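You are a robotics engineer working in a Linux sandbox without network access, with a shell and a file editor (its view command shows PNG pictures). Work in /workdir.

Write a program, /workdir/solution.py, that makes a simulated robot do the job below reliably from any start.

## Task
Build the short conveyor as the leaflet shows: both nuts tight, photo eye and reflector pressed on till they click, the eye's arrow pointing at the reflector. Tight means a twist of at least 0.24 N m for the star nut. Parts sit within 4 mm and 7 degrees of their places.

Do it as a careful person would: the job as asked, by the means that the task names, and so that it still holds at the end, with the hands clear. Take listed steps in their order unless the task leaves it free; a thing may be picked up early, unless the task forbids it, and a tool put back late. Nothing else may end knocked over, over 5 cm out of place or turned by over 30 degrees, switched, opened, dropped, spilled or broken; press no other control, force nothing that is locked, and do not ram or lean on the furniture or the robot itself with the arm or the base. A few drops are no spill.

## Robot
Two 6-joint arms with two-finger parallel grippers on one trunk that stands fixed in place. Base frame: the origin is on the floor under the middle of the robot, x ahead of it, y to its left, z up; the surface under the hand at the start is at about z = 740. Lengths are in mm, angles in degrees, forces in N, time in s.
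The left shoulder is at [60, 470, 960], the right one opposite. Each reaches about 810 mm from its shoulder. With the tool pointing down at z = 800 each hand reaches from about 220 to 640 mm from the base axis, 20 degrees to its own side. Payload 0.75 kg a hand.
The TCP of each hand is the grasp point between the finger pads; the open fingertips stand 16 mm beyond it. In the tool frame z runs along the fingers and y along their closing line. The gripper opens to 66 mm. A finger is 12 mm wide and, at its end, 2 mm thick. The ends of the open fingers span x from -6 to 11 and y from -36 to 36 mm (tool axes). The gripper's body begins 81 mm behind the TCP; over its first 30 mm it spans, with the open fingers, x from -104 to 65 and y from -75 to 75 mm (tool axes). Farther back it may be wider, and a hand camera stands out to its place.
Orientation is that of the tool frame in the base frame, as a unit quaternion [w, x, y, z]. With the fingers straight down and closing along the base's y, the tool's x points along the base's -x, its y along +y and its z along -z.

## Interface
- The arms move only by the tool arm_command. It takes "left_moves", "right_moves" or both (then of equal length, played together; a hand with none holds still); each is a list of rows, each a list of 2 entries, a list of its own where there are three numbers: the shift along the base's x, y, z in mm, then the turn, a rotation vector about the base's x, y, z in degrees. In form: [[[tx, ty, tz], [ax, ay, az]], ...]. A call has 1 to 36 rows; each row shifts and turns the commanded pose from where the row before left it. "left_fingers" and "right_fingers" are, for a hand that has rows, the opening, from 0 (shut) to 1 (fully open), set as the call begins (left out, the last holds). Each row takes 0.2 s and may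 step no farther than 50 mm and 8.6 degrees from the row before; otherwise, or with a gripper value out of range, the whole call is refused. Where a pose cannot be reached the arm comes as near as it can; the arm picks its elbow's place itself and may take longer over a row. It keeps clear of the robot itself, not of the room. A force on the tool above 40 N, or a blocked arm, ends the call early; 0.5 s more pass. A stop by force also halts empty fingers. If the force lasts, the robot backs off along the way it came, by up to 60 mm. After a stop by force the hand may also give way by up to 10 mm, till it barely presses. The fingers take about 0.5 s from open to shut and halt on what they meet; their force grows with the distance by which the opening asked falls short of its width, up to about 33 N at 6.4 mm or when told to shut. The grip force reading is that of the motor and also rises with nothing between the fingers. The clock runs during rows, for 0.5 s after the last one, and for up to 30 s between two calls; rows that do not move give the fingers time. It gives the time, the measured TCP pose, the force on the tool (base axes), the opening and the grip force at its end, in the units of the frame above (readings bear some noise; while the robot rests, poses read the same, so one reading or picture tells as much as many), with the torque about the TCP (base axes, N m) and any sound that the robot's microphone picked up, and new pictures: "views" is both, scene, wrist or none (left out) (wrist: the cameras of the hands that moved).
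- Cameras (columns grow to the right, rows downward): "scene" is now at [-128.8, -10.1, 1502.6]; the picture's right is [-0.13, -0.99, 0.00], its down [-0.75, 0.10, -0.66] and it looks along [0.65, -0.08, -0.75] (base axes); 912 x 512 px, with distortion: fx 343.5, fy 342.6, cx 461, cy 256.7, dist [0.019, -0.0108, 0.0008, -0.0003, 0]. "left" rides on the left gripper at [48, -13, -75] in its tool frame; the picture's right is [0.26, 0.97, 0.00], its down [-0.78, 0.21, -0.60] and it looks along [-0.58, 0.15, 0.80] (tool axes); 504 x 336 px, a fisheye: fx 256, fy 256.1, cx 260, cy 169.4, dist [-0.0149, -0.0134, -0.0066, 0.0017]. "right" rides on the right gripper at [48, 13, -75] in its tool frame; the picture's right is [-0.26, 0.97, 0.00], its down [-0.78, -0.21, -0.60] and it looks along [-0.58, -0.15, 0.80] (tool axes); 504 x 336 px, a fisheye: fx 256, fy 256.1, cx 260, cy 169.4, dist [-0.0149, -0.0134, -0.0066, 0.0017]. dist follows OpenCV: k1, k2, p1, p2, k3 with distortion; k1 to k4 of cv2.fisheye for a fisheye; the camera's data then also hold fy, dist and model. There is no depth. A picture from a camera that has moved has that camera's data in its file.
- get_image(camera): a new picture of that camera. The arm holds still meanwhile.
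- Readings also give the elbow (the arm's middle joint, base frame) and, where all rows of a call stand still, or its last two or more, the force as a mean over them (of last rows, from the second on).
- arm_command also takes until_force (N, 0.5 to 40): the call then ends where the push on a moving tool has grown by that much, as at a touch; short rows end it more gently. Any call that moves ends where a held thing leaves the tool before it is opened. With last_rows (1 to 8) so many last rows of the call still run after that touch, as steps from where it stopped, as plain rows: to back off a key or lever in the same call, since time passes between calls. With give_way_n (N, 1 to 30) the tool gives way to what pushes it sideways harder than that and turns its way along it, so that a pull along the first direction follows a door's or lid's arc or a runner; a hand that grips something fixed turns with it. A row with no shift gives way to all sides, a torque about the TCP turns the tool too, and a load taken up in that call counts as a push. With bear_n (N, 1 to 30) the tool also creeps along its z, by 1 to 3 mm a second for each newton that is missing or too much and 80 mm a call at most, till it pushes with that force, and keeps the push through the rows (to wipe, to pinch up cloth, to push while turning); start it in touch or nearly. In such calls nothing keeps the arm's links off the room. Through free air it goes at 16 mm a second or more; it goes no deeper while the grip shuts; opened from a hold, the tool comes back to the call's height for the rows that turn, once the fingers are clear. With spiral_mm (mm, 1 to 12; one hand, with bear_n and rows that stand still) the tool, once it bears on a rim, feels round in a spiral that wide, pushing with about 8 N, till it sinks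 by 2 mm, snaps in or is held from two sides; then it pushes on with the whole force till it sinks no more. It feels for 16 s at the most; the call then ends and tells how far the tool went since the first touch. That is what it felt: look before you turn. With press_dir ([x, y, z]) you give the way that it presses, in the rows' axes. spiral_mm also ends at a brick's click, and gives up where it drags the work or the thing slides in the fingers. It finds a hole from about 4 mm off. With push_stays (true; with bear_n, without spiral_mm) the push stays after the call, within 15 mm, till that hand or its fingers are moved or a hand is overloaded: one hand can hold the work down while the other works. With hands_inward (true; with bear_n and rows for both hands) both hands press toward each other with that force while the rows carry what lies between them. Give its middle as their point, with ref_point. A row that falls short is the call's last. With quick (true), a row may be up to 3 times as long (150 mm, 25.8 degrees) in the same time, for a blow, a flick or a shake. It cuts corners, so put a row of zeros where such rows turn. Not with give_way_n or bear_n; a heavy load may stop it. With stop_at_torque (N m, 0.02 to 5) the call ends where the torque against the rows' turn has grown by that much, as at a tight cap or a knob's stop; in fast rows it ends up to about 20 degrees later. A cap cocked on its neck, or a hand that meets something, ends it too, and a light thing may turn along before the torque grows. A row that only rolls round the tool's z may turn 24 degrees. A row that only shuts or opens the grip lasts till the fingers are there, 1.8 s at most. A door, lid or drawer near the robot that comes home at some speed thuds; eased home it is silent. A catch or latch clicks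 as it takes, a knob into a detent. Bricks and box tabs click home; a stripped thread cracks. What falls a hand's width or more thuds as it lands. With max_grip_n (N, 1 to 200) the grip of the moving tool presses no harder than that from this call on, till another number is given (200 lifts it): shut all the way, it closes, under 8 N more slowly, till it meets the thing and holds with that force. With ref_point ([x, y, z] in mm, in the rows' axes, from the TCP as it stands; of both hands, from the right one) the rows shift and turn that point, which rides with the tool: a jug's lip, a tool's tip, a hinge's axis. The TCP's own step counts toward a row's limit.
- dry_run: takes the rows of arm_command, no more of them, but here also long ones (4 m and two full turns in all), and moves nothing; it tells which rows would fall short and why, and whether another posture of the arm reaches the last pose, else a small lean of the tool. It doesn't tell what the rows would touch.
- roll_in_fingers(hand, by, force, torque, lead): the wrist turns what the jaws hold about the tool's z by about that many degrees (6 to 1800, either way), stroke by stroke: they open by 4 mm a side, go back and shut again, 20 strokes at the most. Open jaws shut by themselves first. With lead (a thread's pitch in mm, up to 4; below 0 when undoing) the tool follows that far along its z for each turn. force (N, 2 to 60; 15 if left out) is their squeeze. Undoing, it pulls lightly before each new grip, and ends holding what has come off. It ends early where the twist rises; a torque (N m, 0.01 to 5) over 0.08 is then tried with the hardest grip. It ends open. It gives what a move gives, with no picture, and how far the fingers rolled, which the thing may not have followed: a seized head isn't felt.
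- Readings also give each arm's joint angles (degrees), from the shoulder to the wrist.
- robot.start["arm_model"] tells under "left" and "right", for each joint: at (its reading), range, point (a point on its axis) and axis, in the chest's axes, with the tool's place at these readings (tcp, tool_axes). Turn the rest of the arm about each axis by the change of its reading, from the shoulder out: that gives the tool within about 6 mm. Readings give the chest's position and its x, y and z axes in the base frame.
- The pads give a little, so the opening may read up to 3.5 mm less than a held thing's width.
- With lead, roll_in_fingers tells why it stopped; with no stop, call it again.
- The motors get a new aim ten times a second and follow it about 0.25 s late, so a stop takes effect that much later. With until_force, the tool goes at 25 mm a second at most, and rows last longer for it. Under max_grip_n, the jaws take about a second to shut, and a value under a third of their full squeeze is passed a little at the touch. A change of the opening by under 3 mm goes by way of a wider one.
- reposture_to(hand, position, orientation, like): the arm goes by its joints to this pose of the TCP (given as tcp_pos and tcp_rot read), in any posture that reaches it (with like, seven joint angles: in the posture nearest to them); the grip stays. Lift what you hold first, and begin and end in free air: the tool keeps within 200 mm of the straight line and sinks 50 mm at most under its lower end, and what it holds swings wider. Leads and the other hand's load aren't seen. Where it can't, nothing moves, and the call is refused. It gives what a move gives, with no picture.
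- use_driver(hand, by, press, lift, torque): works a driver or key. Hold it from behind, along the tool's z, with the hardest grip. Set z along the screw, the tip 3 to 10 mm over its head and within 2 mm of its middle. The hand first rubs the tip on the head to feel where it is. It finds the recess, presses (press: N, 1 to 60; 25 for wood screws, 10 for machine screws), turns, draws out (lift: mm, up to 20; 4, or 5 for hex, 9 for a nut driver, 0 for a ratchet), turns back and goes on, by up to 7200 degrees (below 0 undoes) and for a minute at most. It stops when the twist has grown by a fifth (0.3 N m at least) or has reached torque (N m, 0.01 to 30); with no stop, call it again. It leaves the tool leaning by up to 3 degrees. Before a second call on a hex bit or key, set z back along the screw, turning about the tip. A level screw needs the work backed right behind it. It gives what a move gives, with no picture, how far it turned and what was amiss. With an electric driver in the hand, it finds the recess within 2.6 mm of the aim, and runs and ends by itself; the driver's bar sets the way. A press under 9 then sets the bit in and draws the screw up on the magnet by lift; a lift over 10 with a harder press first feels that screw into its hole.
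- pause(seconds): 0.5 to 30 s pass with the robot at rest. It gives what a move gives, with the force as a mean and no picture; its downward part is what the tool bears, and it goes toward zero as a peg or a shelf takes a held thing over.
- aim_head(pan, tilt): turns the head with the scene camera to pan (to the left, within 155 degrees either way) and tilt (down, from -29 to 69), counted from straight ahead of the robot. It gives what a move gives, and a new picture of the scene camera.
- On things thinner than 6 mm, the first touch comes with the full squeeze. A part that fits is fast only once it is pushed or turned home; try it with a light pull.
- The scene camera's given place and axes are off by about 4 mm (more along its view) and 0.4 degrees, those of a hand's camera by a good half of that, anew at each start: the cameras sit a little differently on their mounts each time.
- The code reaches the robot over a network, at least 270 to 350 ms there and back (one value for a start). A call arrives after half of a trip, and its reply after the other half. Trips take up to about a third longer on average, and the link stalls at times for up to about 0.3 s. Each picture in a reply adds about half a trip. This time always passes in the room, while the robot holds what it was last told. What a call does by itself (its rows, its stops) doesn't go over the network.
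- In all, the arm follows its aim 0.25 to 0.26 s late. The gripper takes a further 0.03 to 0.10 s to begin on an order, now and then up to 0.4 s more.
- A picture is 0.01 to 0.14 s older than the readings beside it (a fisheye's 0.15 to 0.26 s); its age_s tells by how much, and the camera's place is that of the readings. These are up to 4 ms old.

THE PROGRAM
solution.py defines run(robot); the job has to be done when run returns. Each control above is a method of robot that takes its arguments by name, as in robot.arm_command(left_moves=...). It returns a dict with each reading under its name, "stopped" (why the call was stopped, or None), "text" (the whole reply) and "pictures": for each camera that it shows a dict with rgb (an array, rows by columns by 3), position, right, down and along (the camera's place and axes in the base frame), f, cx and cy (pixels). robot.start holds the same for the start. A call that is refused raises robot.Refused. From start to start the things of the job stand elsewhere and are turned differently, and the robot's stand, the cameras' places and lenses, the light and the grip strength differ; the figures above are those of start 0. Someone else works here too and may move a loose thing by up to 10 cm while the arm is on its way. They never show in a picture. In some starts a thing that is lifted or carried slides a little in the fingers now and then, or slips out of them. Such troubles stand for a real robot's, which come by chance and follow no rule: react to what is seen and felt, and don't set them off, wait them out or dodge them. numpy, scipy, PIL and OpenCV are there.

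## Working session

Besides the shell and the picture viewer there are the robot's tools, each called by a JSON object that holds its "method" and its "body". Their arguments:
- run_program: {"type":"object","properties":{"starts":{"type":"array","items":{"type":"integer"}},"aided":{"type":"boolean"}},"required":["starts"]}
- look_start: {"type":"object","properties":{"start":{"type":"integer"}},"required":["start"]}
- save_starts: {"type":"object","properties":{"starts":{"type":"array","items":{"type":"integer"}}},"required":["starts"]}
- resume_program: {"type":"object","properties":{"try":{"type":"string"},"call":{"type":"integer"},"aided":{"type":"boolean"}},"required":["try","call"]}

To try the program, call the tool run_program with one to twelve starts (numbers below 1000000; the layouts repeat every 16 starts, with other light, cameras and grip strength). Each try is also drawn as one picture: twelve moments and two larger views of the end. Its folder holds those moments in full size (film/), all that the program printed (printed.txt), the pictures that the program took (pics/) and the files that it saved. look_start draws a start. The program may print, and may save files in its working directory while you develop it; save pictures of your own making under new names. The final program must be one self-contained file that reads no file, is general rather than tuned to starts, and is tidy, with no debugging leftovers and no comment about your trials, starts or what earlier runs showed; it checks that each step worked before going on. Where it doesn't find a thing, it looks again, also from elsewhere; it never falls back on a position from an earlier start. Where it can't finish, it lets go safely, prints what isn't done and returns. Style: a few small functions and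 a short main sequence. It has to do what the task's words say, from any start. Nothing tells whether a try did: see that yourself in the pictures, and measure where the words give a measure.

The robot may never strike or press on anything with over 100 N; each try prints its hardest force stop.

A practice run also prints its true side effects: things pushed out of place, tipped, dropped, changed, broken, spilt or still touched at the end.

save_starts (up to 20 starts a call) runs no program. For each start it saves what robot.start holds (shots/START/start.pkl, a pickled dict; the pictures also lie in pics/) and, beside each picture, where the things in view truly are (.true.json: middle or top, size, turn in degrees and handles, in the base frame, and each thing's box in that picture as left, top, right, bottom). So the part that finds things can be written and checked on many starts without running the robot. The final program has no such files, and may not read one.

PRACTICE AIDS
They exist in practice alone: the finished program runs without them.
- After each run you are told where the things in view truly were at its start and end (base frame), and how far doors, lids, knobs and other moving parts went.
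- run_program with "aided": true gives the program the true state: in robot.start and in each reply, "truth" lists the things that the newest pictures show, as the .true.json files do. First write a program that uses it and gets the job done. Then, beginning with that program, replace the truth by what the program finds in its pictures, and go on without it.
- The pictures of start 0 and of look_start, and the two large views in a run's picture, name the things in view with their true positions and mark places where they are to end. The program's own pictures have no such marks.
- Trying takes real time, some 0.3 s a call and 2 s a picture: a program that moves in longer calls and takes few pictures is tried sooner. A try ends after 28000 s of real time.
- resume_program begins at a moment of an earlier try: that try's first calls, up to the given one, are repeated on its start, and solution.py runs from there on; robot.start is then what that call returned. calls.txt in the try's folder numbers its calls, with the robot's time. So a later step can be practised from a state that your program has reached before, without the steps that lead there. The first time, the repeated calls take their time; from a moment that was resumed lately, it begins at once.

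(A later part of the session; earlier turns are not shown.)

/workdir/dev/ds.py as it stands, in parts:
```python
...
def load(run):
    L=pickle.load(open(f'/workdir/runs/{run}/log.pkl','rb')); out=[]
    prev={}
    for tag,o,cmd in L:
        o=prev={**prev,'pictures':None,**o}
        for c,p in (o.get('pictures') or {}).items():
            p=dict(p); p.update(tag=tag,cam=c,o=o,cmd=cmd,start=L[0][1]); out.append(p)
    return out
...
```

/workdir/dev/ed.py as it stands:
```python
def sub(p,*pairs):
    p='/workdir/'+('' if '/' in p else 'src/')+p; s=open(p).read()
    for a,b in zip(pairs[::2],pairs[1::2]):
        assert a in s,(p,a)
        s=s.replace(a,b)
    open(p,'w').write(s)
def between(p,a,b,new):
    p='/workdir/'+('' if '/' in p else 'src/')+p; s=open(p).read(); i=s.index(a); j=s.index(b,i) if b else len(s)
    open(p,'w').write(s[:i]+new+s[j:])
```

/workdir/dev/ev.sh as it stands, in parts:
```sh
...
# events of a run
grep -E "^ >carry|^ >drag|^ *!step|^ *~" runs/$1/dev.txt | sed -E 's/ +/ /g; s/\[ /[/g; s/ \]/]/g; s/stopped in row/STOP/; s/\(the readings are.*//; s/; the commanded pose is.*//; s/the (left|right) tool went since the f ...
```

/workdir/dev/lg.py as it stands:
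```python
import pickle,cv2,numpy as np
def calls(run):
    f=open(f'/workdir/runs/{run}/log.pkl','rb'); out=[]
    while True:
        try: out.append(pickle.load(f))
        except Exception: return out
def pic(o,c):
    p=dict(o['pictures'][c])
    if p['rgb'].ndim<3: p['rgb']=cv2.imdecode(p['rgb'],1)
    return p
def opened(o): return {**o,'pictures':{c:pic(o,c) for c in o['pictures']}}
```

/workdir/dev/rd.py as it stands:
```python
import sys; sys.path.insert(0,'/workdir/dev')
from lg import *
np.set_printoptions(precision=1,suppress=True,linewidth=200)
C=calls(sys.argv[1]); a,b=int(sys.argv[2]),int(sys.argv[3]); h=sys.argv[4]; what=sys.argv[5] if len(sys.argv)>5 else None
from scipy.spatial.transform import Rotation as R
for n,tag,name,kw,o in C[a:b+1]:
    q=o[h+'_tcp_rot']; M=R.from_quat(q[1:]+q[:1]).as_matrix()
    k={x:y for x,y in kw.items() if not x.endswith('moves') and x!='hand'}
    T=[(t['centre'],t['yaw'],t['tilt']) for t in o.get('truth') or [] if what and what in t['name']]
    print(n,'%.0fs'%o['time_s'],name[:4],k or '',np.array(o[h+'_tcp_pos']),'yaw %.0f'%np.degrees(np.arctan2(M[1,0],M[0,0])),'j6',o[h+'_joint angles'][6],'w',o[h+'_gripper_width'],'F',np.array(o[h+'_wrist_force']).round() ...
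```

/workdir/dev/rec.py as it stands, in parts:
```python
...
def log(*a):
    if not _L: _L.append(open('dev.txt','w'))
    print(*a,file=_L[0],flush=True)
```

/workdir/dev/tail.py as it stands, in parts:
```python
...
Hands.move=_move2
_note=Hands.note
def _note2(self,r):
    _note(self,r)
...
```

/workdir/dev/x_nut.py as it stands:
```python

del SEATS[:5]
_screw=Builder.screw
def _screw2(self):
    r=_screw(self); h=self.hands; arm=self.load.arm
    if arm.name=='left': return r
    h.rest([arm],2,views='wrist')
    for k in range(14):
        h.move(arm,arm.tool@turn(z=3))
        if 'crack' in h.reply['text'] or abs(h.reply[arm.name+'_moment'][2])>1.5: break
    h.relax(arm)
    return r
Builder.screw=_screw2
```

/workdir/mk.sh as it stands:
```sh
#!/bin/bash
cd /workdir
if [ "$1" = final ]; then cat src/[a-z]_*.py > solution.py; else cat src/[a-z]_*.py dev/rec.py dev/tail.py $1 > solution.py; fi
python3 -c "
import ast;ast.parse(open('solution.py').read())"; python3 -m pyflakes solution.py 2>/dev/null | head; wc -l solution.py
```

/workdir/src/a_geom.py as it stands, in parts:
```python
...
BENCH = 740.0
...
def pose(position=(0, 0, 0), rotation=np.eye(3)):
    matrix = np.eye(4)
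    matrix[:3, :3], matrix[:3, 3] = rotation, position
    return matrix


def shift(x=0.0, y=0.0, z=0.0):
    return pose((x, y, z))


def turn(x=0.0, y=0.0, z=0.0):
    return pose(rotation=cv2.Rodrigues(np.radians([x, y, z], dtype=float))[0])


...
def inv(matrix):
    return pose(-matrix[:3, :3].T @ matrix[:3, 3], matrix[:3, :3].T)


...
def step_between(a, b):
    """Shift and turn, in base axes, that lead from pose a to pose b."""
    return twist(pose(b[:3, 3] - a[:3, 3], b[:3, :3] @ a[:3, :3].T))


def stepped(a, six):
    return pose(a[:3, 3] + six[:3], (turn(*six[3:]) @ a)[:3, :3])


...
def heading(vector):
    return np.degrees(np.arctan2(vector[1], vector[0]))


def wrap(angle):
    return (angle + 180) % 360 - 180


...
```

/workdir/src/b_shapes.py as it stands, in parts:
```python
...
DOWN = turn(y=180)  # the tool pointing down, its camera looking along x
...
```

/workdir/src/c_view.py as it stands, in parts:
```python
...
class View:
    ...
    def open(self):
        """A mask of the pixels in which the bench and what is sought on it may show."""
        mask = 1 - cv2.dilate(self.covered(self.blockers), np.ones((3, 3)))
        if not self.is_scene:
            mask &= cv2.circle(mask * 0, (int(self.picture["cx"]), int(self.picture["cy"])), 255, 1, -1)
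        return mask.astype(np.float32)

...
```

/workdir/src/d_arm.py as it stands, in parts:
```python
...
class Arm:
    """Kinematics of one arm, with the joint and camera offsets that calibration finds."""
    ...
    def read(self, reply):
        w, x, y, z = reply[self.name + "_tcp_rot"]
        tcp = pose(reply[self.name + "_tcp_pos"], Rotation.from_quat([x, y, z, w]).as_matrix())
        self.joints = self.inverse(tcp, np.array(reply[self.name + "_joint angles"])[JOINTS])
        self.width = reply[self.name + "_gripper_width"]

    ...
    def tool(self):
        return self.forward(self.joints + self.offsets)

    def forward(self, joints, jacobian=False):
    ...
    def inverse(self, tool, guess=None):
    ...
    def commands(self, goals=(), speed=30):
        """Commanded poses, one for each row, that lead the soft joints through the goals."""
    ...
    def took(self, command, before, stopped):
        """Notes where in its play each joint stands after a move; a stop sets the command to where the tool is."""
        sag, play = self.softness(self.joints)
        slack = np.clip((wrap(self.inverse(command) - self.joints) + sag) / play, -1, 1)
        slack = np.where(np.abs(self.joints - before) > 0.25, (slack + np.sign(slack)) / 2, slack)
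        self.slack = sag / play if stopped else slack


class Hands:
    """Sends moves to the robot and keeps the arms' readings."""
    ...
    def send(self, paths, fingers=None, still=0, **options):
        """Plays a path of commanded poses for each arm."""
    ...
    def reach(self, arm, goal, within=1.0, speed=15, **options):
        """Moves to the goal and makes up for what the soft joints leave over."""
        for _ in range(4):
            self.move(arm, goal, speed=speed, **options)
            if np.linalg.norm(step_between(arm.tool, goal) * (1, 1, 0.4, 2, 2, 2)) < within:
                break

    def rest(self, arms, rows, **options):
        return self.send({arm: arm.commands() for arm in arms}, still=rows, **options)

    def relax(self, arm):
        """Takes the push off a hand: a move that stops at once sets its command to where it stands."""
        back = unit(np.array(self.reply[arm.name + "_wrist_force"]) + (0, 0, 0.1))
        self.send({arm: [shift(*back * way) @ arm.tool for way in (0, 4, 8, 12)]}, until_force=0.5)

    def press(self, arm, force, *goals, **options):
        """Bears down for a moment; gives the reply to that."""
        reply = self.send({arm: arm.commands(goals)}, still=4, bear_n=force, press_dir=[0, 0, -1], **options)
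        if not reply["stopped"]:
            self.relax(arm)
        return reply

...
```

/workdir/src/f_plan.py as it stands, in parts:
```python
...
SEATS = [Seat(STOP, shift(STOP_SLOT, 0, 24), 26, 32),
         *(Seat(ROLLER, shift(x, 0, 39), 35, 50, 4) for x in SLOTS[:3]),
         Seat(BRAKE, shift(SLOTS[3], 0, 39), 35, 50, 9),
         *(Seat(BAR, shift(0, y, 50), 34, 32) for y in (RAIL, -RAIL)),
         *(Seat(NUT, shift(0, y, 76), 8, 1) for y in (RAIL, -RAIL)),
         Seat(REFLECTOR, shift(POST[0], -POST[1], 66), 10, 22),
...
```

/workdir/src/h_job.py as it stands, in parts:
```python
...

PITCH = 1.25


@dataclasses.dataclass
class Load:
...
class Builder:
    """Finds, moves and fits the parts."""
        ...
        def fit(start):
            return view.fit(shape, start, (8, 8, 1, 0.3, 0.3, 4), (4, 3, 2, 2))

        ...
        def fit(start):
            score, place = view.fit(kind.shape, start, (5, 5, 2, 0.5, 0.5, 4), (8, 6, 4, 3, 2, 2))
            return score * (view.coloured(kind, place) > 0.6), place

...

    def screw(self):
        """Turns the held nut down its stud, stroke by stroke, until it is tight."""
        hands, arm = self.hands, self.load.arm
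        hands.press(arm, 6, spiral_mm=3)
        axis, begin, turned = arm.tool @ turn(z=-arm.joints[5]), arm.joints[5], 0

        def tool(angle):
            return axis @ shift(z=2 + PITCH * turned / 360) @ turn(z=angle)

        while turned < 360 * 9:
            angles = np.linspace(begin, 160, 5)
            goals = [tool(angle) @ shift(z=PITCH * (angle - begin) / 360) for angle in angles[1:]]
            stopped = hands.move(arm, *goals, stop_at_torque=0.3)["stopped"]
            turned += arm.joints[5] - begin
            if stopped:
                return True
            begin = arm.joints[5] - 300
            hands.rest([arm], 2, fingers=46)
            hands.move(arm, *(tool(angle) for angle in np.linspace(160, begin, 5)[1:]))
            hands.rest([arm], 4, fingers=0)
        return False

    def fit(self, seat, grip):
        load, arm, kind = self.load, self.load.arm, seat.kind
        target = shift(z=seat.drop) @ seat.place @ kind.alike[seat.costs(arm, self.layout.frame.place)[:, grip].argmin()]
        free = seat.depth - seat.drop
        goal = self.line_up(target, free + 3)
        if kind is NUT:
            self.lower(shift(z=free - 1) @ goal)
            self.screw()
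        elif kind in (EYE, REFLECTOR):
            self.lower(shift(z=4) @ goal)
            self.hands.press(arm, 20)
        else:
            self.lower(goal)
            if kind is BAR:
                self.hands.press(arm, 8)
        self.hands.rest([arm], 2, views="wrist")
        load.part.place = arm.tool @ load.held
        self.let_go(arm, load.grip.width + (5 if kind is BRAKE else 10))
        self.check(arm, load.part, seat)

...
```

```bash
cd /workdir && python3 - <<'E'
import sys; sys.path.insert(0,'dev')
from ed import *
sub('d_arm.py','''        """Notes where in its play each joint stands after a move; a stop sets the command to where the tool is."""''',
'''        """Notes where in its play each joint stands after a move; a stop leaves it in the middle."""''',
'self.slack = sag / play if stopped else slack','self.slack = slack * (not stopped)',
'''    def relax(self, arm):''','''    def roll(self, arm, angle, step=8.4, **options):
        """Turns the tool by its last joint alone."""
        angles = np.linspace(0, angle, 2 + int(abs(angle) / step))
        return self.send({arm: [arm.commands()[0] @ turn(z=each) for each in angles]}, **options)

    def relax(self, arm):''')
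between('h_job.py','    def screw(self):','    def fit(self, seat','''    def screw(self, height):
        """Turns the held nut down its stud, stroke by stroke, with the TCP at this height; tells whether it is tight."""
        def steady():
            goal = shift(*stud, height) @ turn(z=heading(arm.tool[:3, 1]) - 90) @ DOWN
            if np.linalg.norm(step_between(arm.tool, goal)) > 3:
                hands.reach(arm, goal, 1.5)

        hands, arm = self.hands, self.load.arm
        hands.press(arm, 6, spiral_mm=3)
        stud, stroke = (arm.tool @ self.load.held)[:2, 3], max(160 - arm.joints[5], 0)
        for _ in range(13):
            if hands.roll(arm, stroke, 4.2, stop_at_torque=0.3)["stopped"]:
                return True
            hands.rest([arm], 2, fingers=48)
            steady()
            hands.roll(arm, -300)
            steady()
            hands.rest([arm], 4, fingers=0)
            stroke = 160 - arm.joints[5]
        return False

''')
sub('h_job.py','self.screw()','self.screw(goal[2, 3])','PITCH = 1.25\n\n\n','')
sub('dev/tail.py',"_note=Hands.note\n","""_roll=Hands.roll
def _roll2(self,arm,angle,*a,**k):
    b=arm.tool; j=arm.joints[5]; r=_roll(self,arm,angle,*a,**k); T=[(t['centre'][2],t['yaw']) for t in r.get('truth') or [] if 'nut' in t['name'] and np.linalg.norm(t['centre']-arm.tool[:3,3])<50]
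    log(' '*_depth[0]+f'o #{_R[0].n} by {arm.joints[5]-j:.0f} z{arm.tool[2,3]-BENCH:.0f} d',(arm.tool-b)[:3,3],'tilt',np.degrees(arm.tool[:2,2]),'F',np.array(r[arm.name+'_wrist_force']).round(),'w',arm.width,'Mz',r[arm.name+'_moment'][2],T,(r['stopped'] or '')[:50]); return r
Hands.roll=_roll2
_press=Hands.press
def _press2(self,arm,force,*a,**k):
    b=arm.tool; r=_press(self,arm,force,*a,**k)
    log(' '*_depth[0]+f'p #{_R[0].n} {force} {k or ""} z{arm.tool[2,3]-BENCH:.1f} d',(arm.tool-b)[:3,3],'F',r.get(arm.name+'_mean force'),'went',r.get(f'the {arm.name} tool went since the first touch'),r.get('heard',''),(r['stopped'] or '')[:50]); return r
Hands.press=_press2
_note=Hands.note
""")
open('dev/x_nut.py','w').write('''
_S=int(_os.getcwd().split('start')[-1])
if _S%16 in (2,3,4,9): del SEATS[:9]
else: del SEATS[:5]
_screw=Builder.screw
def _screw2(self,*a):
    r=_screw(self,*a); h=self.hands; arm=self.load.arm
    if arm.name=='left': return r
    h.rest([arm],2,views='wrist')
    for k in range(14):
        h.roll(arm,3)
        if 'crack' in h.reply['text'] or abs(h.reply[arm.name+'_moment'][2])>1.5: break
    h.relax(arm)
    return r
Builder.screw=_screw2
''')
E
grep -h "heard" runs/01[0-4]*/dev.txt | sed -E 's/.*(heard[^|]*).*/\1/' | sort | uniq -c; python3 - <<'E'
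import sys; sys.path.insert(0,'/workdir/dev')
from lg import *
for r in ('010_start6','012_start0','012_start1'):
  for c in calls(r):
    if 'heard' in c[4]['text']: print([ (k,v) for k,v in c[4].items() if 'hear' in k or 'sound' in k]); break
E
./mk.sh dev/x_nut.py
```

```text
      1 heard: thud
1535 solution.py
```

{"method": "run_program", "body": {"starts": [0,1,5,2,3,4], "aided": true}}

```text
start 0: the program ran to its end; ended at 667 s after 245 calls; force stops 1, the hardest at 40 N; side effects: none; picture: runs/015_start0/film.png
truly, at the start (base frame, mm): conveyor frame middle [544.0, -78.0, 782.0], turned -88.0 degrees; plain roller middle [366.0, 273.0, 769.0], turned -3.0 degrees; plain roller middle [526.0, 264.0, 769.0], turned -3.0 degrees; plain roller middle [606.0, 259.0, 769.0], turned -3.0 degrees; brake roller middle [446.0, 268.0, 769.0], turned -3.0 degrees; end stop middle [562.0, -453.0, 770.0], turned 79.0 degrees; guide bar middle [297.0, -46.0, 753.0], turned -89.0 degrees; guide bar middle [349.0, -111.0, 753.0], turned 90.0 degrees; star nut middle [473.0, -308.0, 750.0], turned -145.0 degrees; star nut middle [553.0, -305.0, 750.0], turned -129.0 degrees; photo eye middle [307.0, -379.0, 759.0], turned 30.0 degrees; reflector middle [318.0, -445.0, 762.0], turned 81.0 degrees; roller cradle middle [486.0, 266.0, 746.0], turned -93.0 degrees
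truly, at the end (base frame, mm): conveyor frame middle [426.0, -12.0, 782.0], turned -177.0 degrees; plain roller middle [366.0, 273.0, 769.0], turned -3.0 degrees; plain roller middle [526.0, 264.0, 769.0], turned -3.0 degrees; plain roller middle [606.0, 259.0, 769.0], turned -3.0 degrees; brake roller middle [446.0, 268.0, 769.0], turned -3.0 degrees; end stop middle [562.0, -453.0, 770.0], turned 79.0 degrees; guide bar middle [422.0, 70.0, 803.0], turned 3.0 degrees; guide bar middle [430.0, -94.0, 803.0], turned 3.0 degrees; star nut middle [293.0, 209.0, 750.0], turned -120.0 degrees; star nut middle [430.0, -94.0, 833.0], turned 95.0 degrees; photo eye middle [307.0, -379.0, 759.0], turned 30.0 degrees; reflector middle [318.0, -445.0, 762.0], turned 81.0 degrees; leaflet middle [826.0, -162.0, 873.0], turned -97.0 degrees
Trouble: stopped in row 25 (right hand): the arm was blocked (hand on something outside); the commanded pose is now the measured one
 try: r=f(self,*a,**k)
           ~^^^^^^^^^^^^^
  File "solution.py", line 1253, in put_down
    self.look_in_hand()
    ~~~~~~~~~~~~~~~~~^^
  File "solution.py", line 1477, in g
    try: r=f(self,*a,**k)
           ~^^^^^^^^^^^^^
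  File "solution.py", line 1213, in look_in_hand
    raise Trouble(f"the {load.part.kind.name} is not in the hand")
<run_path>.Trouble: the star nut is not in the hand

sim 666 cpu 98

start 1: the program ran to its end; ended at 850 s after 317 calls; force stops 1, the hardest at 40 N; side effects: none; picture: runs/015_start1/film.png
truly, at the start (base frame, mm): conveyor frame middle [512.0, 47.0, 782.0], turned -88.0 degrees; plain roller middle [425.0, 383.0, 769.0], turned 4.0 degrees; plain roller middle [584.0, 396.0, 769.0], turned 4.0 degrees; plain roller middle [664.0, 402.0, 769.0], turned 4.0 degrees; brake roller middle [504.0, 390.0, 769.0], turned 4.0 degrees; end stop middle [653.0, -296.0, 770.0], turned 148.0 degrees; guide bar middle [302.0, 69.0, 753.0], turned -88.0 degrees; guide bar middle [351.0, 14.0, 753.0], turned -88.0 degrees; star nut middle [436.0, -217.0, 750.0], turned -5.0 degrees; star nut middle [525.0, -202.0, 750.0], turned -173.0 degrees; photo eye middle [304.0, -257.0, 759.0], turned -46.0 degrees; reflector middle [418.0, -281.0, 762.0], turned -67.0 degrees; roller cradle middle [544.0, 393.0, 746.0], turned -86.0 degrees
truly, at the end (base frame, mm): conveyor frame middle [411.0, -2.0, 782.0], turned -177.0 degrees; plain roller middle [425.0, 383.0, 769.0], turned 4.0 degrees; plain roller middle [584.0, 396.0, 769.0], turned 4.0 degrees; plain roller middle [664.0, 402.0, 769.0], turned 4.0 degrees; brake roller middle [504.0, 390.0, 769.0], turned 4.0 degrees; end stop middle [653.0, -296.0, 770.0], turned 148.0 degrees; guide bar middle [407.0, 80.0, 803.0], turned 3.0 degrees; guide bar middle [416.0, -85.0, 803.0], turned -177.0 degrees; star nut middle [416.0, -84.0, 831.0], turned -14.0 degrees; star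 nut middle [314.0, 333.0, 750.0], turned -120.0 degrees; photo eye middle [304.0, -257.0, 759.0], turned -46.0 degrees; reflector middle [316.0, 213.0, 762.0], turned 30.0 degrees; parts bin middle [875.0, -390.0, 778.0], turned -92.0 degrees; parts carton middle [887.0, -390.0, 771.0], turned -90.0 degrees; leaflet middle [818.0, 50.0, 873.0], turned -102.0 degrees
Trouble: stopped in row 24 (right hand): the arm was blocked (hand on something outside); the commanded pose is now the measured one
 try: r=f(self,*a,**k)
           ~^^^^^^^^^^^^^
  File "solution.py", line 1253, in put_down
    self.look_in_hand()
    ~~~~~~~~~~~~~~~~~^^
  File "solution.py", line 1477, in g
    try: r=f(self,*a,**k)
           ~^^^^^^^^^^^^^
  File "solution.py", line 1213, in look_in_hand
    raise Trouble(f"the {load.part.kind.name} is not in the hand")
<run_path>.Trouble: the star nut is not in the hand

sim 849 cpu 117

start 5: the program ran to its end; ended at 1104 s after 413 calls; force stops 1, the hardest at 40 N; side effects: none; picture: runs/015_start5/film.png
truly, at the start (base frame, mm): conveyor frame middle [544.0, 3.0, 782.0], turned -99.0 degrees; plain roller middle [402.0, 440.0, 769.0], turned -26.0 degrees; plain roller middle [546.0, 369.0, 769.0], turned -26.0 degrees; plain roller middle [618.0, 334.0, 769.0], turned -26.0 degrees; brake roller middle [474.0, 404.0, 769.0], turned -26.0 degrees; end stop middle [512.0, -344.0, 770.0], turned -41.0 degrees; guide bar middle [305.0, 191.0, 753.0], turned 87.0 degrees; guide bar middle [364.0, 34.0, 753.0], turned 92.0 degrees; star nut middle [317.0, -200.0, 750.0], turned -91.0 degrees; star nut middle [368.0, -199.0, 750.0], turned 171.0 degrees; photo eye middle [350.0, -288.0, 759.0], turned 16.0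 degrees; reflector middle [386.0, -437.0, 762.0], turned -155.0 degrees; roller cradle middle [510.0, 387.0, 746.0], turned -116.0 degrees
truly, at the end (base frame, mm): conveyor frame middle [424.0, -5.0, 782.0], turned -175.0 degrees; plain roller middle [402.0, 440.0, 769.0], turned -26.0 degrees; plain roller middle [546.0, 369.0, 769.0], turned -26.0 degrees; plain roller middle [618.0, 334.0, 769.0], turned -26.0 degrees; brake roller middle [474.0, 404.0, 769.0], turned -26.0 degrees; end stop middle [512.0, -344.0, 770.0], turned -41.0 degrees; guide bar middle [418.0, 77.0, 803.0], turned -175.0 degrees; guide bar middle [431.0, -87.0, 803.0], turned 5.0 degrees; star nut middle [418.0, 77.0, 833.0], turned -135.0 degrees; star nut middle [431.0, -87.0, 826.0], turned 156.0 degrees; photo eye middle [350.0, -288.0, 759.0], turned 16.0 degrees; reflector middle [315.0, 305.0, 762.0], turned -150.0 degrees; roller cradle middle [510.0, 387.0, 746.0], turned -116.0 degrees; leaflet middle [838.0, 133.0, 873.0], turned -82.0 degrees
Trouble: stopped in row 31 (left hand): the arm was blocked (hand on something outside); the commanded pose is now the measured one
 try: r=f(self,*a,**k)
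           ~^^^^^^^^^^^^^
  File "solution.py", line 1253, in put_down
    self.look_in_hand()
    ~~~~~~~~~~~~~~~~~^^
  File "solution.py", line 1477, in g
    try: r=f(self,*a,**k)
           ~^^^^^^^^^^^^^
  File "solution.py", line 1213, in look_in_hand
    raise Trouble(f"the {load.part.kind.name} is not in the hand")
<run_path>.Trouble: the star nut is not in the hand

sim 1104 cpu 123

start 2: the program ran to its end; ended at 289 s after 106 calls; force stops 0; side effects: none; picture: runs/015_start2/film.png
truly, at the start (base frame, mm): conveyor frame middle [543.0, -73.0, 782.0], turned -95.0 degrees; plain roller middle [399.0, 222.0, 769.0], turned 14.0 degrees; plain roller middle [554.0, 260.0, 769.0], turned 14.0 degrees; plain roller middle [632.0, 279.0, 769.0], turned 14.0 degrees; brake roller middle [477.0, 241.0, 769.0], turned 14.0 degrees; end stop middle [616.0, -459.0, 770.0], turned 89.0 degrees; guide bar middle [301.0, -76.0, 753.0], turned -87.0 degrees; guide bar middle [364.0, -75.0, 753.0], turned -88.0 degrees; star nut middle [482.0, -345.0, 750.0], turned -123.0 degrees; star nut middle [387.0, -388.0, 750.0], turned -104.0 degrees; photo eye middle [353.0, -309.0, 759.0], turned -64.0 degrees; reflector middle [430.0, -522.0, 762.0], turned -19.0 degrees; roller cradle middle [515.0, 250.0, 746.0], turned -76.0 degrees
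truly, at the end (base frame, mm): conveyor frame middle [509.0, -86.0, 782.0], turned -123.0 degrees; plain roller middle [399.0, 222.0, 769.0], turned 14.0 degrees; plain roller middle [554.0, 260.0, 769.0], turned 14.0 degrees; plain roller middle [632.0, 279.0, 769.0], turned 14.0 degrees; brake roller middle [477.0, 241.0, 769.0], turned 14.0 degrees; end stop middle [616.0, -459.0, 770.0], turned 89.0 degrees; guide bar middle [295.0, -76.0, 753.0], turned -90.0 degrees; guide bar middle [344.0, -70.0, 753.0], turned -99.0 degrees; star nut middle [482.0, -345.0, 750.0], turned -123.0 degrees; star nut middle [387.0, -388.0, 750.0], turned -104.0 degrees; photo eye middle [537.0, -240.0, 825.0], turned -123.0 degrees; reflector middle [356.0, -122.0, 828.0], turned 57.0 degrees
sim 289 cpu 58

start 3: the program ran to its end; ended at 322 s after 116 calls; force stops 0; side effects: none; picture: runs/015_start3/film.png
truly, at the start (base frame, mm): conveyor frame middle [527.0, 35.0, 782.0], turned -89.0 degrees; plain roller middle [400.0, 388.0, 769.0], turned -4.0 degrees; plain roller middle [560.0, 377.0, 769.0], turned -4.0 degrees; plain roller middle [640.0, 372.0, 769.0], turned -4.0 degrees; brake roller middle [480.0, 383.0, 769.0], turned -4.0 degrees; end stop middle [696.0, -314.0, 770.0], turned -136.0 degrees; guide bar middle [309.0, -37.0, 753.0], turned -87.0 degrees; guide bar middle [360.0, 14.0, 753.0], turned -91.0 degrees; star nut middle [368.0, -229.0, 750.0], turned 88.0 degrees; star nut middle [466.0, -290.0, 750.0], turned -156.0 degrees; photo eye middle [535.0, -234.0, 759.0], turned 68.0 degrees; reflector middle [357.0, -302.0, 762.0], turned 29.0 degrees
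truly, at the end (base frame, mm): conveyor frame middle [474.0, 2.0, 782.0], turned -140.0 degrees; plain roller middle [400.0, 388.0, 769.0], turned -4.0 degrees; plain roller middle [560.0, 377.0, 769.0], turned -4.0 degrees; plain roller middle [640.0, 372.0, 769.0], turned -4.0 degrees; brake roller middle [480.0, 383.0, 769.0], turned -4.0 degrees; end stop middle [696.0, -314.0, 770.0], turned -136.0 degrees; guide bar middle [174.0, 110.0, 56.0], turned -59.0 degrees; guide bar middle [307.0, 37.0, 753.0], turned -115.0 degrees; star nut middle [368.0, -229.0, 750.0], turned 88.0 degrees; star nut middle [466.0, -290.0, 750.0], turned -156.0 degrees; photo eye middle [456.0, -155.0, 825.0], turned -140.0 degrees; reflector middle [317.0, 10.0, 828.0], turned 40.0 degrees
sim 322 cpu 66

start 4: the program ran to its end; ended at 324 s after 108 calls; force stops 0; side effects: none; picture: runs/015_start4/film.png
truly, at the start (base frame, mm): conveyor frame middle [494.0, -22.0, 782.0], turned -90.0 degrees; plain roller middle [360.0, 280.0, 769.0], turned 20.0 degrees; plain roller middle [510.0, 333.0, 769.0], turned 20.0 degrees; plain roller middle [586.0, 360.0, 769.0], turned 20.0 degrees; brake roller middle [435.0, 307.0, 769.0], turned 20.0 degrees; end stop middle [532.0, -348.0, 770.0], turned 21.0 degrees; guide bar middle [268.0, -59.0, 753.0], turned -90.0 degrees; guide bar middle [341.0, -12.0, 753.0], turned -86.0 degrees; star nut middle [443.0, -274.0, 750.0], turned 67.0 degrees; star nut middle [448.0, -331.0, 750.0], turned -24.0 degrees; photo eye middle [381.0, -343.0, 759.0], turned 70.0 degrees; reflector middle [360.0, -448.0, 762.0], turned -3.0 degrees
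truly, at the end (base frame, mm): conveyor frame middle [434.0, -33.0, 782.0], turned -148.0 degrees; plain roller middle [360.0, 280.0, 769.0], turned 20.0 degrees; plain roller middle [510.0, 333.0, 769.0], turned 20.0 degrees; plain roller middle [586.0, 360.0, 769.0], turned 20.0 degrees; brake roller middle [435.0, 307.0, 769.0], turned 20.0 degrees; end stop middle [532.0, -348.0, 770.0], turned 21.0 degrees; guide bar middle [210.0, -33.0, 753.0], turned -124.0 degrees; guide bar middle [273.0, 23.0, 753.0], turned -124.0 degrees; star nut middle [443.0, -274.0, 750.0], turned 67.0 degrees; star nut middle [448.0, -331.0, 750.0], turned -24.0 degrees; photo eye middle [394.0, -185.0, 825.0], turned -148.0 degrees; reflector middle [280.0, -2.0, 828.0], turned 32.0 degrees
sim 323 cpu 69
```

```bash
cd /workdir; grep -E "^ *(o|p) #|>screw|!screw|<screw" runs/015_start5/dev.txt | sed -E 's/ +/ /g; s/\[ /[/g; s/ \]/]/g' | cut -c1-140; for s in 0 1; do echo; grep -E "^ *(o|p) #|>screw|!screw|<screw" runs/015_start$s/dev.txt | sed -E 's/ +/ /g; s/\[ /[/g; s/ \]/]/g' | cut -c1-140; done
```

```text
 p #225 8 z73.5 d [-0.1 -0. 0.2] F [11.55, 12.46, 11.55] went None 
 p #257 8 z73.8 d [-0.1 0. -0.1] F [-6.26, 5.11, 11.38] went None 
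 >screw #286 t713 839.1
 p #287 6 {'spiral_mm': 3} z104.1 d [2.2 0.6 -1.3] F [-3.16, -5.21, 10.04] went [0.6, 0.5, -0.7] stopped in row 4 (right hand): the force on
 o #288 by 141 z103 d [0.9 1.3 -0.6] tilt [-0.6 -0.1] F [9. 9. -0.] w 30.6 Mz 0.09 [(833.0, 40.0)] 
 o #293 by -300 z96 d [1.4 -0.8 -2.9] tilt [-0.1 0.6] F [3. 4. 2.] w 47.5 Mz -0.03 [(833.0, 39.0)] 
 o #300 by 300 z96 d [0.1 0.6 -1.1] tilt [-0.5 -0.3] F [-10. -11. -1.] w 30.1 Mz 0.02 [(832.0, 103.0)] 
 o #306 by -300 z106 d [2.6 -2.5 8.5] tilt [0.1 1.4] F [-8. -9. -4.] w 47.9 Mz -0.01 [(832.0, 105.0)] 
 o #312 by 300 z96 d [0.7 -1.2 -1.6] tilt [0.9 -0.6] F [2. -1. 5.] w 29.6 Mz 0.04 [(831.0, 170.0)] 
 o #316 by -300 z99 d [2.1 1.9 -0.6] tilt [0. 1.] F [1. 3. 2.] w 47.6 Mz -0.05 [(831.0, 170.0)] 
 o #323 by 298 z101 d [-4.4 -1.3 1.5] tilt [0.8 0.2] F [-3. -2. -6.] w 29.7 Mz 0.07 [(832.0, -127.0)] 
 o #329 by -299 z101 d [-1.7 -1. 3.1] tilt [-0.1 0.8] F [-5. -4. -5.] w 47.6 Mz 0.02 [(830.0, -127.0)] 
 o #333 by 300 z95 d [-2.5 3.7 -1.8] tilt [0.6 -0.3] F [-11. -11. -0.] w 29.6 Mz 0.12 [(829.0, -60.0)] 
 o #339 by -300 z98 d [2.3 1.7 0.6] tilt [-0.3 0.5] F [-12. -13. -1.] w 47.5 Mz 0.02 [(829.0, -58.0)] 
 o #342 by 300 z97 d [-1.4 8.1 -1.8] tilt [0.3 1.] F [3. 4. 0.] w 28.1 Mz 0.1 [(828.0, 10.0)] 
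 o #346 by -299 z93 d [-3.7 0.1 -6.] tilt [-0.3 -0.1] F [-6. -7. -0.] w 48.0 Mz 0.02 [(828.0, 11.0)] 
 o #350 by 300 z103 d [-1.6 0.1 1.3] tilt [0.6 0.1] F [-11. -13. -9.] w 30.3 Mz 0.05 [(828.0, 75.0)] 
 o #353 by -300 z99 d [1.4 1.4 -3.1] tilt [-0.2 0.7] F [1. 1. 2.] w 48.2 Mz -0.08 [(827.0, 75.0)] 
 o #356 by 285 z97 d [-3.1 3.2 -1.6] tilt [0.1 0.3] F [-2. -1. -0.] w 30.0 Mz -0.21 [(826.0, 159.0)] stopped in row 34 (right hand): the tor
 <screw True
 o #358 by 0 z97 d [0. 0. 0.] tilt [-0. 0.3] F [8. 7. 3.] w 30.0 Mz 0.39 [(826.0, 159.0)] 
 o #359 by 3 z97 d [0.1 -0. -0.] tilt [0.1 0.3] F [2. 1. -1.] w 30.0 Mz 0.52 [(826.0, 157.0)] 
 o #360 by 3 z97 d [0.1 -0.1 -0.] tilt [0.1 0.3] F [2. 1. -0.] w 29.9 Mz 0.52 [(826.0, 155.0)] 
 o #361 by 3 z97 d [0.1 0.1 -0.] tilt [0.3 0.3] F [2. 1. 1.] w 30.2 Mz 0.48 [(826.0, 153.0)] 
 o #362 by 3 z97 d [0.1 0.3 0.2] tilt [0.3 0.3] F [-9. -12. 0.] w 29.8 Mz 0.63 [(826.0, 153.0)] 
 o #363 by 4 z98 d [0.6 0.4 0.2] tilt [0.4 0.7] F [5. 4. 0.] w 29.8 Mz 0.27 [(826.0, 153.0)] 
 o #364 by 3 z97 d [0.8 0.7 -0.1] tilt [0.5 0.8] F [9. 8. -0.] w 29.4 Mz 0.34 [(826.0, 153.0)] 
 o #365 by 3 z98 d [0.5 0.5 0.2] tilt [0.7 0.9] F [11. 10. 0.] w 28.8 Mz 0.33 [(826.0, 152.0)] 
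 o #366 by 2 z98 d [0.3 0.1 0.] tilt [0.6 1.1] F [7. 7. 1.] w 28.8 Mz 0.46 [(826.0, 152.0)] 
 o #367 by 3 z98 d [0.1 -0.1 0.] tilt [0.6 1.2] F [-1. -2. 0.] w 28.7 Mz 0.48 [(826.0, 152.0)] 
 o #368 by 2 z98 d [0.4 0.2 0.1] tilt [0.1 1.6] F [6. 8. -1.] w 28.5 Mz 0.52 [(826.0, 151.0)] 
 o #369 by 0 z98 d [0.1 -0. -0.] tilt [0.2 1.7] F [3. 4. 0.] w 28.2 Mz 0.43 [(826.0, 151.0)] 
 o #370 by 0 z98 d [-0. -0.1 0.] tilt [0. 1.8] F [12. 12. -1.] w 28.2 Mz 0.4 [(826.0, 151.0)] 
 o #371 by 0 z98 d [0.1 -0. 0.1] tilt [-0.2 2.1] F [6. 6. 0.] w 28.2 Mz 0.32 [(826.0, 151.0)] 
 >screw #402 t1053 841.6
 p #404 6 {'spiral_mm': 3} z106.8 d [-0.1 1.6 -0.7] F [1.15, -5.15, 9.8] went [0.0, 1.4, -0.7] 
 o #405 by -145 z104 d [-1.9 -0. -2.5] tilt [3.1 -5.5] F [-4. 3. -0.] w 30.9 Mz 0.04 [(833.0, -141.0)] 
 !screw stopped in row 31 (left hand): the arm was blocked (hand on something outside); the commanded pose is now the measured one

 p #167 8 {'spiral_mm': 4} z81.1 d [-0.3 0. -25.8] F [1.99, -0.05, 7.21] went [-0.3, -0.1, -25.9] stopped in row 4 (right hand): it sank and
 p #170 8 z77.8 d [0.1 -0.1 -0.1] F [-19.79, -18.85, 10.64] went None 
 p #172 8 {'spiral_mm': 4} z72.8 d [0.8 0.2 -4.9] F [-3.99, -1.81, 10.77] went [0.9, 0.2, -4.8] stopped in row 4 (right hand): the force on 
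 p #175 8 z73.2 d [-0. -0. 0.1] F [11.61, 10.18, 5.16] went None 
 p #205 8 {'spiral_mm': 4} z72.9 d [-3.2 1.2 -33.9] F [4.39, -3.82, 8.98] went [-3.2, 1.3, -33.9] stopped in row 4 (left hand): it sank and 
 p #208 8 z72.9 d [0.2 -0.3 0.] F [-11.95, 13.32, 10.22] went None 
 >screw #234 t622 839.6
 p #236 6 {'spiral_mm': 3} z103.9 d [0.5 0.2 -2.1] F [-0.3, 1.09, 10.41] went [0.6, 0.1, -1.3] 
 o #237 by 150 z103 d [0.5 0.2 -1.2] tilt [-0.3 2.2] F [6. 6. 3.] w 30.7 Mz 0.06 [(833.0, 93.0)] 
 !screw stopped in row 25 (right hand): the arm was blocked (hand on something outside); the commanded pose is now the measured one

 p #216 8 z73.2 d [-0.4 -0.2 0.2] F [2.41, 2.06, 11.28] went None 
 p #252 8 {'spiral_mm': 4} z78.0 d [0.2 -0.2 -0.7] F [-4.77, 4.81, 11.53] went [0.1, -0.2, -0.6] stopped in row 4 (left hand): the force on 
 p #255 8 z78.0 d [-0.1 0.1 0.] F [-1.62, 1.8, 11.43] went None 
 p #257 8 {'spiral_mm': 4} z73.5 d [-0.8 1.2 -4.6] F [-2.5, 2.07, 10.79] went [-0.6, 1.3, -4.5] stopped in row 4 (left hand): it sank and be
 p #260 8 z73.4 d [0.8 -0.9 0.] F [12.29, -12.94, 5.15] went None 
 >screw #291 t743 840.9
 p #293 6 {'spiral_mm': 3} z104.5 d [-0.2 -0.9 -3.9] F [2.12, -0.79, 10.26] went [-0.6, -0.2, -1.1] 
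 o #294 by 141 z103 d [-0.8 -1.1 -1.1] tilt [3.7 2.2] F [-1. -1. -0.] w 30.5 Mz 0.01 [(833.0, -139.0)] 
 o #300 by -300 z101 d [-3.2 1.1 1.3] tilt [-0.2 0.3] F [-2. 0. -7.] w 47.9 Mz -0.01 [(833.0, -140.0)] 
 o #304 by 301 z99 d [-0.8 0.9 -1.6] tilt [0.1 -0.] F [-4. -2. 2.] w 30.6 Mz 0.08 [(832.0, -79.0)] 
 o #306 by -300 z98 d [0.9 -0.8 -1.3] tilt [-0.1 -0.1] F [-2. -2. 1.] w 47.6 Mz -0.05 [(832.0, -79.0)] 
 o #311 by 300 z100 d [-0.5 0.3 -1.2] tilt [0.5 -0.] F [-6. -5. -0.] w 30.2 Mz 0.05 [(831.0, -18.0)] 
 !screw stopped in row 24 (right hand): the arm was blocked (hand on something outside); the commanded pose is now the measured one
```

```bash
cd /workdir && cat > dev/t35.py <<'E'
from sol import *
def tcp(o,h):
    w,x,y,z=o[h+'_tcp_rot']; return pose(o[h+'_tcp_pos'],Rotation.from_quat([x,y,z,w]).as_matrix())
for run in sys.argv[1:]:
    C=calls(run); st=opened(C[0][4])
    for h in('left','right'):
        arm=Arm(h,st); cmd=tcp(st,h); S=[]; sg=np.zeros(6); qc=arm.inverse(cmd,arm.joints)
        for n,tag,name,kw,o in C[1:]:
            if name!='arm_command' or h+'_moves' not in kw: continue
            if o['stopped'] or 'bear_n' in kw: break
            for s,t in kw[h+'_moves']:
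                cmd=stepped(cmd,np.r_[s,t]); q=arm.inverse(cmd,qc); sg=np.clip(sg+wrap(q-qc)/np.array([.25,1.1,.45,.15,.25,.2]),-1,1); qc=q
            arm.read(o)
            if np.abs(step_between(arm.forward(arm.joints),cmd)[3:]).max()>7: break
            if o[h+'_grip_force']>5: continue
            S.append((cmd,arm.joints,sg.copy()))
        if len(S)<30: continue
        Ji=[np.linalg.inv(arm.forward(q,True)[1]) for c,q,_ in S]; F=[arm.forward(q) for c,q,_ in S]; sg=np.array([s[2] for s in S])
        out=np.array([np.linalg.norm((f[:3,3]-arm.shoulder)[:2]) for f in F])[:,None]/500
        def leads(x): return np.array([j@step_between(f,shift(*x[:3])@c@turn(*x[3:6])) for (c,q,_),j,f in zip(S,Ji,F)])
        def res(x): return leads(x)+np.r_[0,x[6],x[7],0,0,0]*out-sg*(x[8:14]+np.r_[0,x[14],x[15],0,0,0]*out)
        x=least_squares(lambda x:res(x).ravel()/0.2,np.zeros(16),loss='soft_l1').x
        print(run,h[0],len(S),'d',x[:6].round(1),'sag',x[6:8].round(2),'play',x[8:14].round(2),x[14:].round(2),'res',np.median(np.abs(res(x)),0).round(2))
E
cd dev && python3 t35.py 015_start0 015_start1 015_start2 015_start3 015_start4 015_start5 012_start7 | sed -E 's/ +/ /g'
```

```text
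015_start0 l 41 d [-1. -0.3 8.7 1.2 -0.8 -0.1] sag [1.4 0.27] play [0.21 0.54 0.52 0.15 0.33 0.22] [0.67 0.14] res [0.13 0.13 0.18 0.12 0.15 0.19]
015_start0 r 39 d [ 1.1 0.2 7.7 -0.7 -0.9 0.1] sag [1.29 0.46] play [ 0.13 -0.06 1.11 0.13 0.12 0.25] [ 1.16 -0.79] res [0.12 0.15 0.23 0.05 0.2 0.18]
015_start1 l 51 d [-2.1 0.1 7.2 0.7 -0.6 0.1] sag [1.37 0.38] play [0.17 0.45 1.01 0.11 0.19 0.16] [ 0.82 -0.54] res [0.08 0.12 0.14 0.12 0.1 0.14]
015_start1 r 51 d [ 1.4 -1.6 8.5 -1.1 -0.5 0.1] sag [1.28 0.43] play [0.14 0.6 0.38 0.11 0.25 0.26] [0.76 0.09] res [0.08 0.13 0.18 0.13 0.19 0.18]
015_start5 l 60 d [ 0.5 -0.7 7.9 0.7 -0.8 0.2] sag [1.38 0.31] play [0.11 0.22 0.73 0.1 0.14 0.12] [ 1.06 -0.36] res [0.12 0.14 0.21 0.11 0.2 0.17]
015_start5 r 52 d [ 0.2 -0.9 6.3 -1. -0.6 -0. ] sag [1.2 0.42] play [0.22 0.41 0.56 0.09 0.28 0.22] [ 0.79 -0.21] res [0.12 0.2 0.24 0.11 0.24 0.16]
012_start7 l 42 d [-2.3 1. 7.4 0.7 -0.7 -0. ] sag [1.55 0.16] play [0.18 0.26 0.57 0.09 0.16 0.2 ] [1. 0.04] res [0.09 0.15 0.25 0.13 0.22 0.19]
012_start7 r 52 d [ 0.5 0.5 5.7 -0.8 -0.7 0.1] sag [1.07 0.57] play [0.12 0.81 0.22 0.17 0.17 0.22] [0.52 0.14] res [0.12 0.15 0.29 0.09 0.24 0.13]
```

```bash
cd /workdir && for s in 2 3 4; do awk '/>lower/,/>let_go/' runs/015_start$s/dev.txt | sed -E 's/ +/ /g; s/\[ /[/g; s/ \]/]/g; s/stopped in row/STOP/; s/\(the readings are.*//; s/; the commanded pose is.*//' | grep -v "as much as was asked" | cut -c1-150; echo; done
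```

```text
 >lower #66 t211 [352.5 -121.1 848.6 -122.5 0.3]
 . #67 z109 err [1.1 0.9 4.7 0.1 -0. -0.1] F [6. 7. 2.] w 6.9 Mz 0.02 
 ~ #68 the right tool went since the first touch: [-0.3, 0.2, -0.8] | heard: snap | STOP 4 (right hand): it sank and bears again, or is held from two 
 p #68 8 {'spiral_mm': 4} z104.4 d [-0.4 0.1 -9.1] F [2.44, 3.68, 12.21] went [-0.3, 0.2, -0.8] snap STOP 4 (right hand): it sank and bears a
 ~ #69 heard: pop
 . #69 z109 err [0. -0.5 -1.6 -0.3 0.2 -0.1] F [3. 5. -6.] w 6.8 Mz -0.03 
 <lower True
 ~ #70 heard: snap
 p #71 20 z104.7 d [-0.1 0.2 -2.4] F [2.79, 4.31, 6.98] went None snap 
 >let_go #72 t219 right 18
 >lower #96 t271 [534.3 -236.4 842.2 -122.3 10.2]
 . #97 z102 err [0.5 0.1 -0.4 0.1 -0.3 -0.1] F [4. 2. 6.] w 19.0 Mz 0.0 
 <lower True
 ~ #98 heard: snap
 p #99 20 z98.1 d [0.3 0.6 -3.7] F [0.35, 0.65, 17.06] went None snap 
 >let_go #100 t276 right 30

 >lower #74 t235 [313.9 3.5 849.4 -140.7 10.1]
 . #75 z109 err [0.5 0.1 -0.5 0.1 -0.2 -0.1] F [-7. -14. 1.] w 6.6 Mz 0.0 
 . #76 z109 err [0.7 1. 0. 0.1 -0.3 -0.2] F [-10. -18. -0.] w 6.6 Mz 0.03 
 <lower True
 ~ #77 heard: snap
 p #78 20 z103.5 d [1.2 1.1 -5.9] F [-5.17, -8.45, 12.83] went None snap 
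 >let_go #79 t242 right 18
 >lower #105 t301 [452.8 -161.2 844.4 -50.8 0.3]
 . #106 z106 err [-0.5 0.4 -1.1 -0.3 0.1 0.1] F [4. 2. 6.] w 26.8 Mz 0.01 
 . #107 z104 err [-0.1 0.2 -1.4 -0.1 -0.4 0.1] F [15. 14. -4.] w 26.8 Mz 0.02 
 <lower True
 ~ #108 heard: snap
 p #109 20 z100.0 d [-0.1 -0. -3.] F [9.03, 7.82, 6.04] went None snap 
 >let_go #110 t307 right 38

 >lower #67 t238 [277. -3.9 849. -148. 0.1]
 . #68 z110 err [0.3 0.7 -0.1 0.1 -0.2 0.1] F [4. 6. 5.] w 6.4 Mz 0.0 
 . #69 z109 err [0.8 0.2 -0.6 0.4 0.1 -0.] F [5. 8. 6.] w 6.4 Mz 0.03 
 <lower True
 ~ #70 heard: snap
 p #71 20 z104.0 d [0.2 0.7 -4.3] F [3.27, 5.93, 16.57] went None snap 
 >let_go #72 t245 right 18
 >lower #97 t302 [394.8 -188.1 843.4 -58.2 1.2]
 . #98 z105 err [0.3 0.6 2.6 0.4 -0.2 0.] F [3. 4. 9.] w 26.5 Mz 0.09 
 . #99 z103 err [0. 0.7 -1.6 0.1 -0.2 0.] F [3. 5. 7.] w 26.5 Mz 0.0 
 <lower True
 ~ #100 heard: snap
 p #101 20 z97.4 d [-0.2 0.4 -4.3] F [1.73, 2.72, 20.08] went None snap 
 >let_go #102 t309 right 38
```

```bash
cd /workdir && python3 dev/rd.py 015_start2 97 103 right | cut -c1-170;  python3 dev/rd.py 015_start4 69 75 right | cut -c1-170; python3 dev/rd.py 015_start4 99 104 right | cut -c1-170; python3 dev/rd.py 015_start1 214 219 right | cut -c1-170; grep -E "^ *T (photo|refl)|>check" runs/015_start[234]/dev.txt | sed -E 's/ +/ /g' | cut -c16-130 | grep -A1 check
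```

```text
97 272s arm_  [ 535.7 -240.4  840.1] yaw -124 j6 -34.1 w 19.0 F [4. 2. 6.] Mz 0.0  
98 274s arm_ {'bear_n': 20, 'press_dir': [0, 0, -1]} [ 536.2 -239.7  836.3] yaw -124 j6 -34.3 w 19.0 F [-2. -2. 24.] Mz 0.05  
99 275s arm_ {'until_force': 0.5} [ 536.  -239.7  836.4] yaw -124 j6 -34.3 w 19.0 F [1. 0. 5.] Mz -0.02  
100 276s arm_ {'views': 'wrist'} [ 535.9 -239.7  836.5] yaw -124 j6 -34.2 w 19.0 F [3. 0. 3.] Mz -0.01  
101 278s arm_ {'right_fingers': 0.45454545454545453} [ 536.1 -240.1  836.5] yaw -124 j6 -34.2 w 30.1 F [-4. -2.  0.] Mz 0.01  
102 280s arm_  [ 531.1 -249.   877. ] yaw -124 j6 -34.1 w 30.1 F [-3. -1. -8.] Mz -0.04  
103 281s arm_ {'right_fingers': 1.0} [ 531.8 -249.2  878.8] yaw -124 j6 -34.3 w 66.1 F [ 2.  2. -7.] Mz 0.02  
69 240s arm_  [279.1  -5.2 848.7] yaw -152 j6 34.2 w 6.4 F [5. 8. 6.] Mz 0.03  
70 242s arm_ {'bear_n': 20, 'press_dir': [0, 0, -1]} [279.5  -4.5 844.3] yaw -152 j6 34.2 w 6.9 F [ 4.  5. 27.] Mz 0.07  
71 243s arm_ {'until_force': 0.5} [279.4  -4.6 844.4] yaw -152 j6 34.1 w 6.9 F [0. 2. 1.] Mz -0.01  
72 245s arm_ {'views': 'wrist'} [279.4  -4.7 844.4] yaw -152 j6 34.1 w 7.1 F [-0.  1.  1.] Mz -0.01  
73 247s arm_ {'right_fingers': 0.2727272727272727} [279.   -4.5 844.4] yaw -152 j6 34.1 w 17.7 F [ 1.  2. -0.] Mz -0.01  
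74 249s arm_  [278.3  -7.3 884.7] yaw -152 j6 34.5 w 17.7 F [-1. -3. -8.] Mz -0.02  
75 250s arm_ {'right_fingers': 1.0} [278.7  -6.4 886.6] yaw -152 j6 34.2 w 65.6 F [ 2.  4. -6.] Mz -0.02  
99 304s arm_  [ 394.8 -188.8  842.1] yaw -63 j6 -81.5 w 26.5 F [3. 5. 7.] Mz 0.0  
100 306s arm_ {'bear_n': 20, 'press_dir': [0, 0, -1]} [ 395.  -188.6  837.6] yaw -63 j6 -81.7 w 26.5 F [ 1.  2. 29.] Mz 0.01  
101 307s arm_ {'until_force': 0.5} [ 394.7 -188.5  837.8] yaw -63 j6 -81.7 w 26.5 F [0. 1. 3.] Mz -0.01  
102 309s arm_ {'views': 'wrist'} [ 394.7 -188.5  837.8] yaw -63 j6 -81.7 w 26.5 F [1. 2. 2.] Mz 0.0  
103 310s arm_ {'right_fingers': 0.5757575757575758} [ 394.8 -188.5  837.8] yaw -62 j6 -82.0 w 37.5 F [1. 1. 2.] Mz 0.02  
104 312s arm_  [ 393.2 -190.2  878.4] yaw -63 j6 -81.3 w 37.5 F [ -1.  -1. -10.] Mz -0.04  
214 584s arm_  [411.3 -81.1 813. ] yaw 179 j6 46.9 w 20.0 F [3. 2. 8.] Mz 0.02  
215 585s arm_ {'bear_n': 8, 'press_dir': [0, 0, -1]} [411.5 -81.  812.9] yaw 179 j6 46.9 w 20.0 F [ 3.  2. 14.] Mz -0.01  
216 586s arm_ {'until_force': 0.5} [410.9 -81.3 813.2] yaw 179 j6 47.1 w 20.0 F [-11. -13.  -1.] Mz 0.0  
217 588s arm_ {'views': 'wrist'} [411.  -80.6 816.3] yaw 179 j6 47.1 w 20.0 F [-14. -15.  -0.] Mz -0.01  
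218 590s arm_ {'right_fingers': 0.45454545454545453} [410.9 -80.7 816.5] yaw 179 j6 47.1 w 29.5 F [-4. -4. -2.] Mz 0.0  
219 593s arm_  [411.7 -80.1 856.2] yaw 179 j6 47.3 w 29.5 F [ 3.  4. -8.] Mz 0.02  
/dev.txt: >check #74 t224 right reflector[ 354.7 -118.6 806.2 57.3 0.8] seat0
/dev.txt: T reflector est-true [-2. 2.5 0. ] yaw -122.5 true 57 tilt 0 [ 356. -122. 828.]
--
/dev.txt: >check #102 t280 right photo eye[ 536. -235.1 805.6 -122.5 0.6] seat1
/dev.txt: T photo eye est-true [-2.2 3.6 0. ] yaw -122.6 true -123 tilt 0 [ 537. -240. 825.]
--
/dev.txt: >check #81 t246 right reflector[317.3 7.1 804.7 39.2 0.8] seat0
/dev.txt: T reflector est-true [-1.5 -5.4 0. ] yaw -140.7 true 40 tilt 0 [317. 10. 828.]
--
/dev.txt: >check #112 t311 right photo eye[ 453.1 -161.1 805.6 -140.7 1.1] seat1
/dev.txt: T photo eye est-true [-2.9 -7. 0. ] yaw -140.7 true -140 tilt 0 [ 456. -155. 825.]
--
/dev.txt: >check #74 t249 right reflector[278.4 -1.7 805.5 32. 1. ] seat0
/dev.txt: T reflector est-true [-2.4 -0.8 0. ] yaw -148.0 true 32 tilt 0 [280. -2. 828.]
--
/dev.txt: >check #104 t312 right photo eye[ 393.6 -184.5 804.1 -147.9 0.8] seat1
/dev.txt: T photo eye est-true [-0.6 -0.8 0. ] yaw -148.1 true -148 tilt 0 [ 394. -185. 825.]
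```

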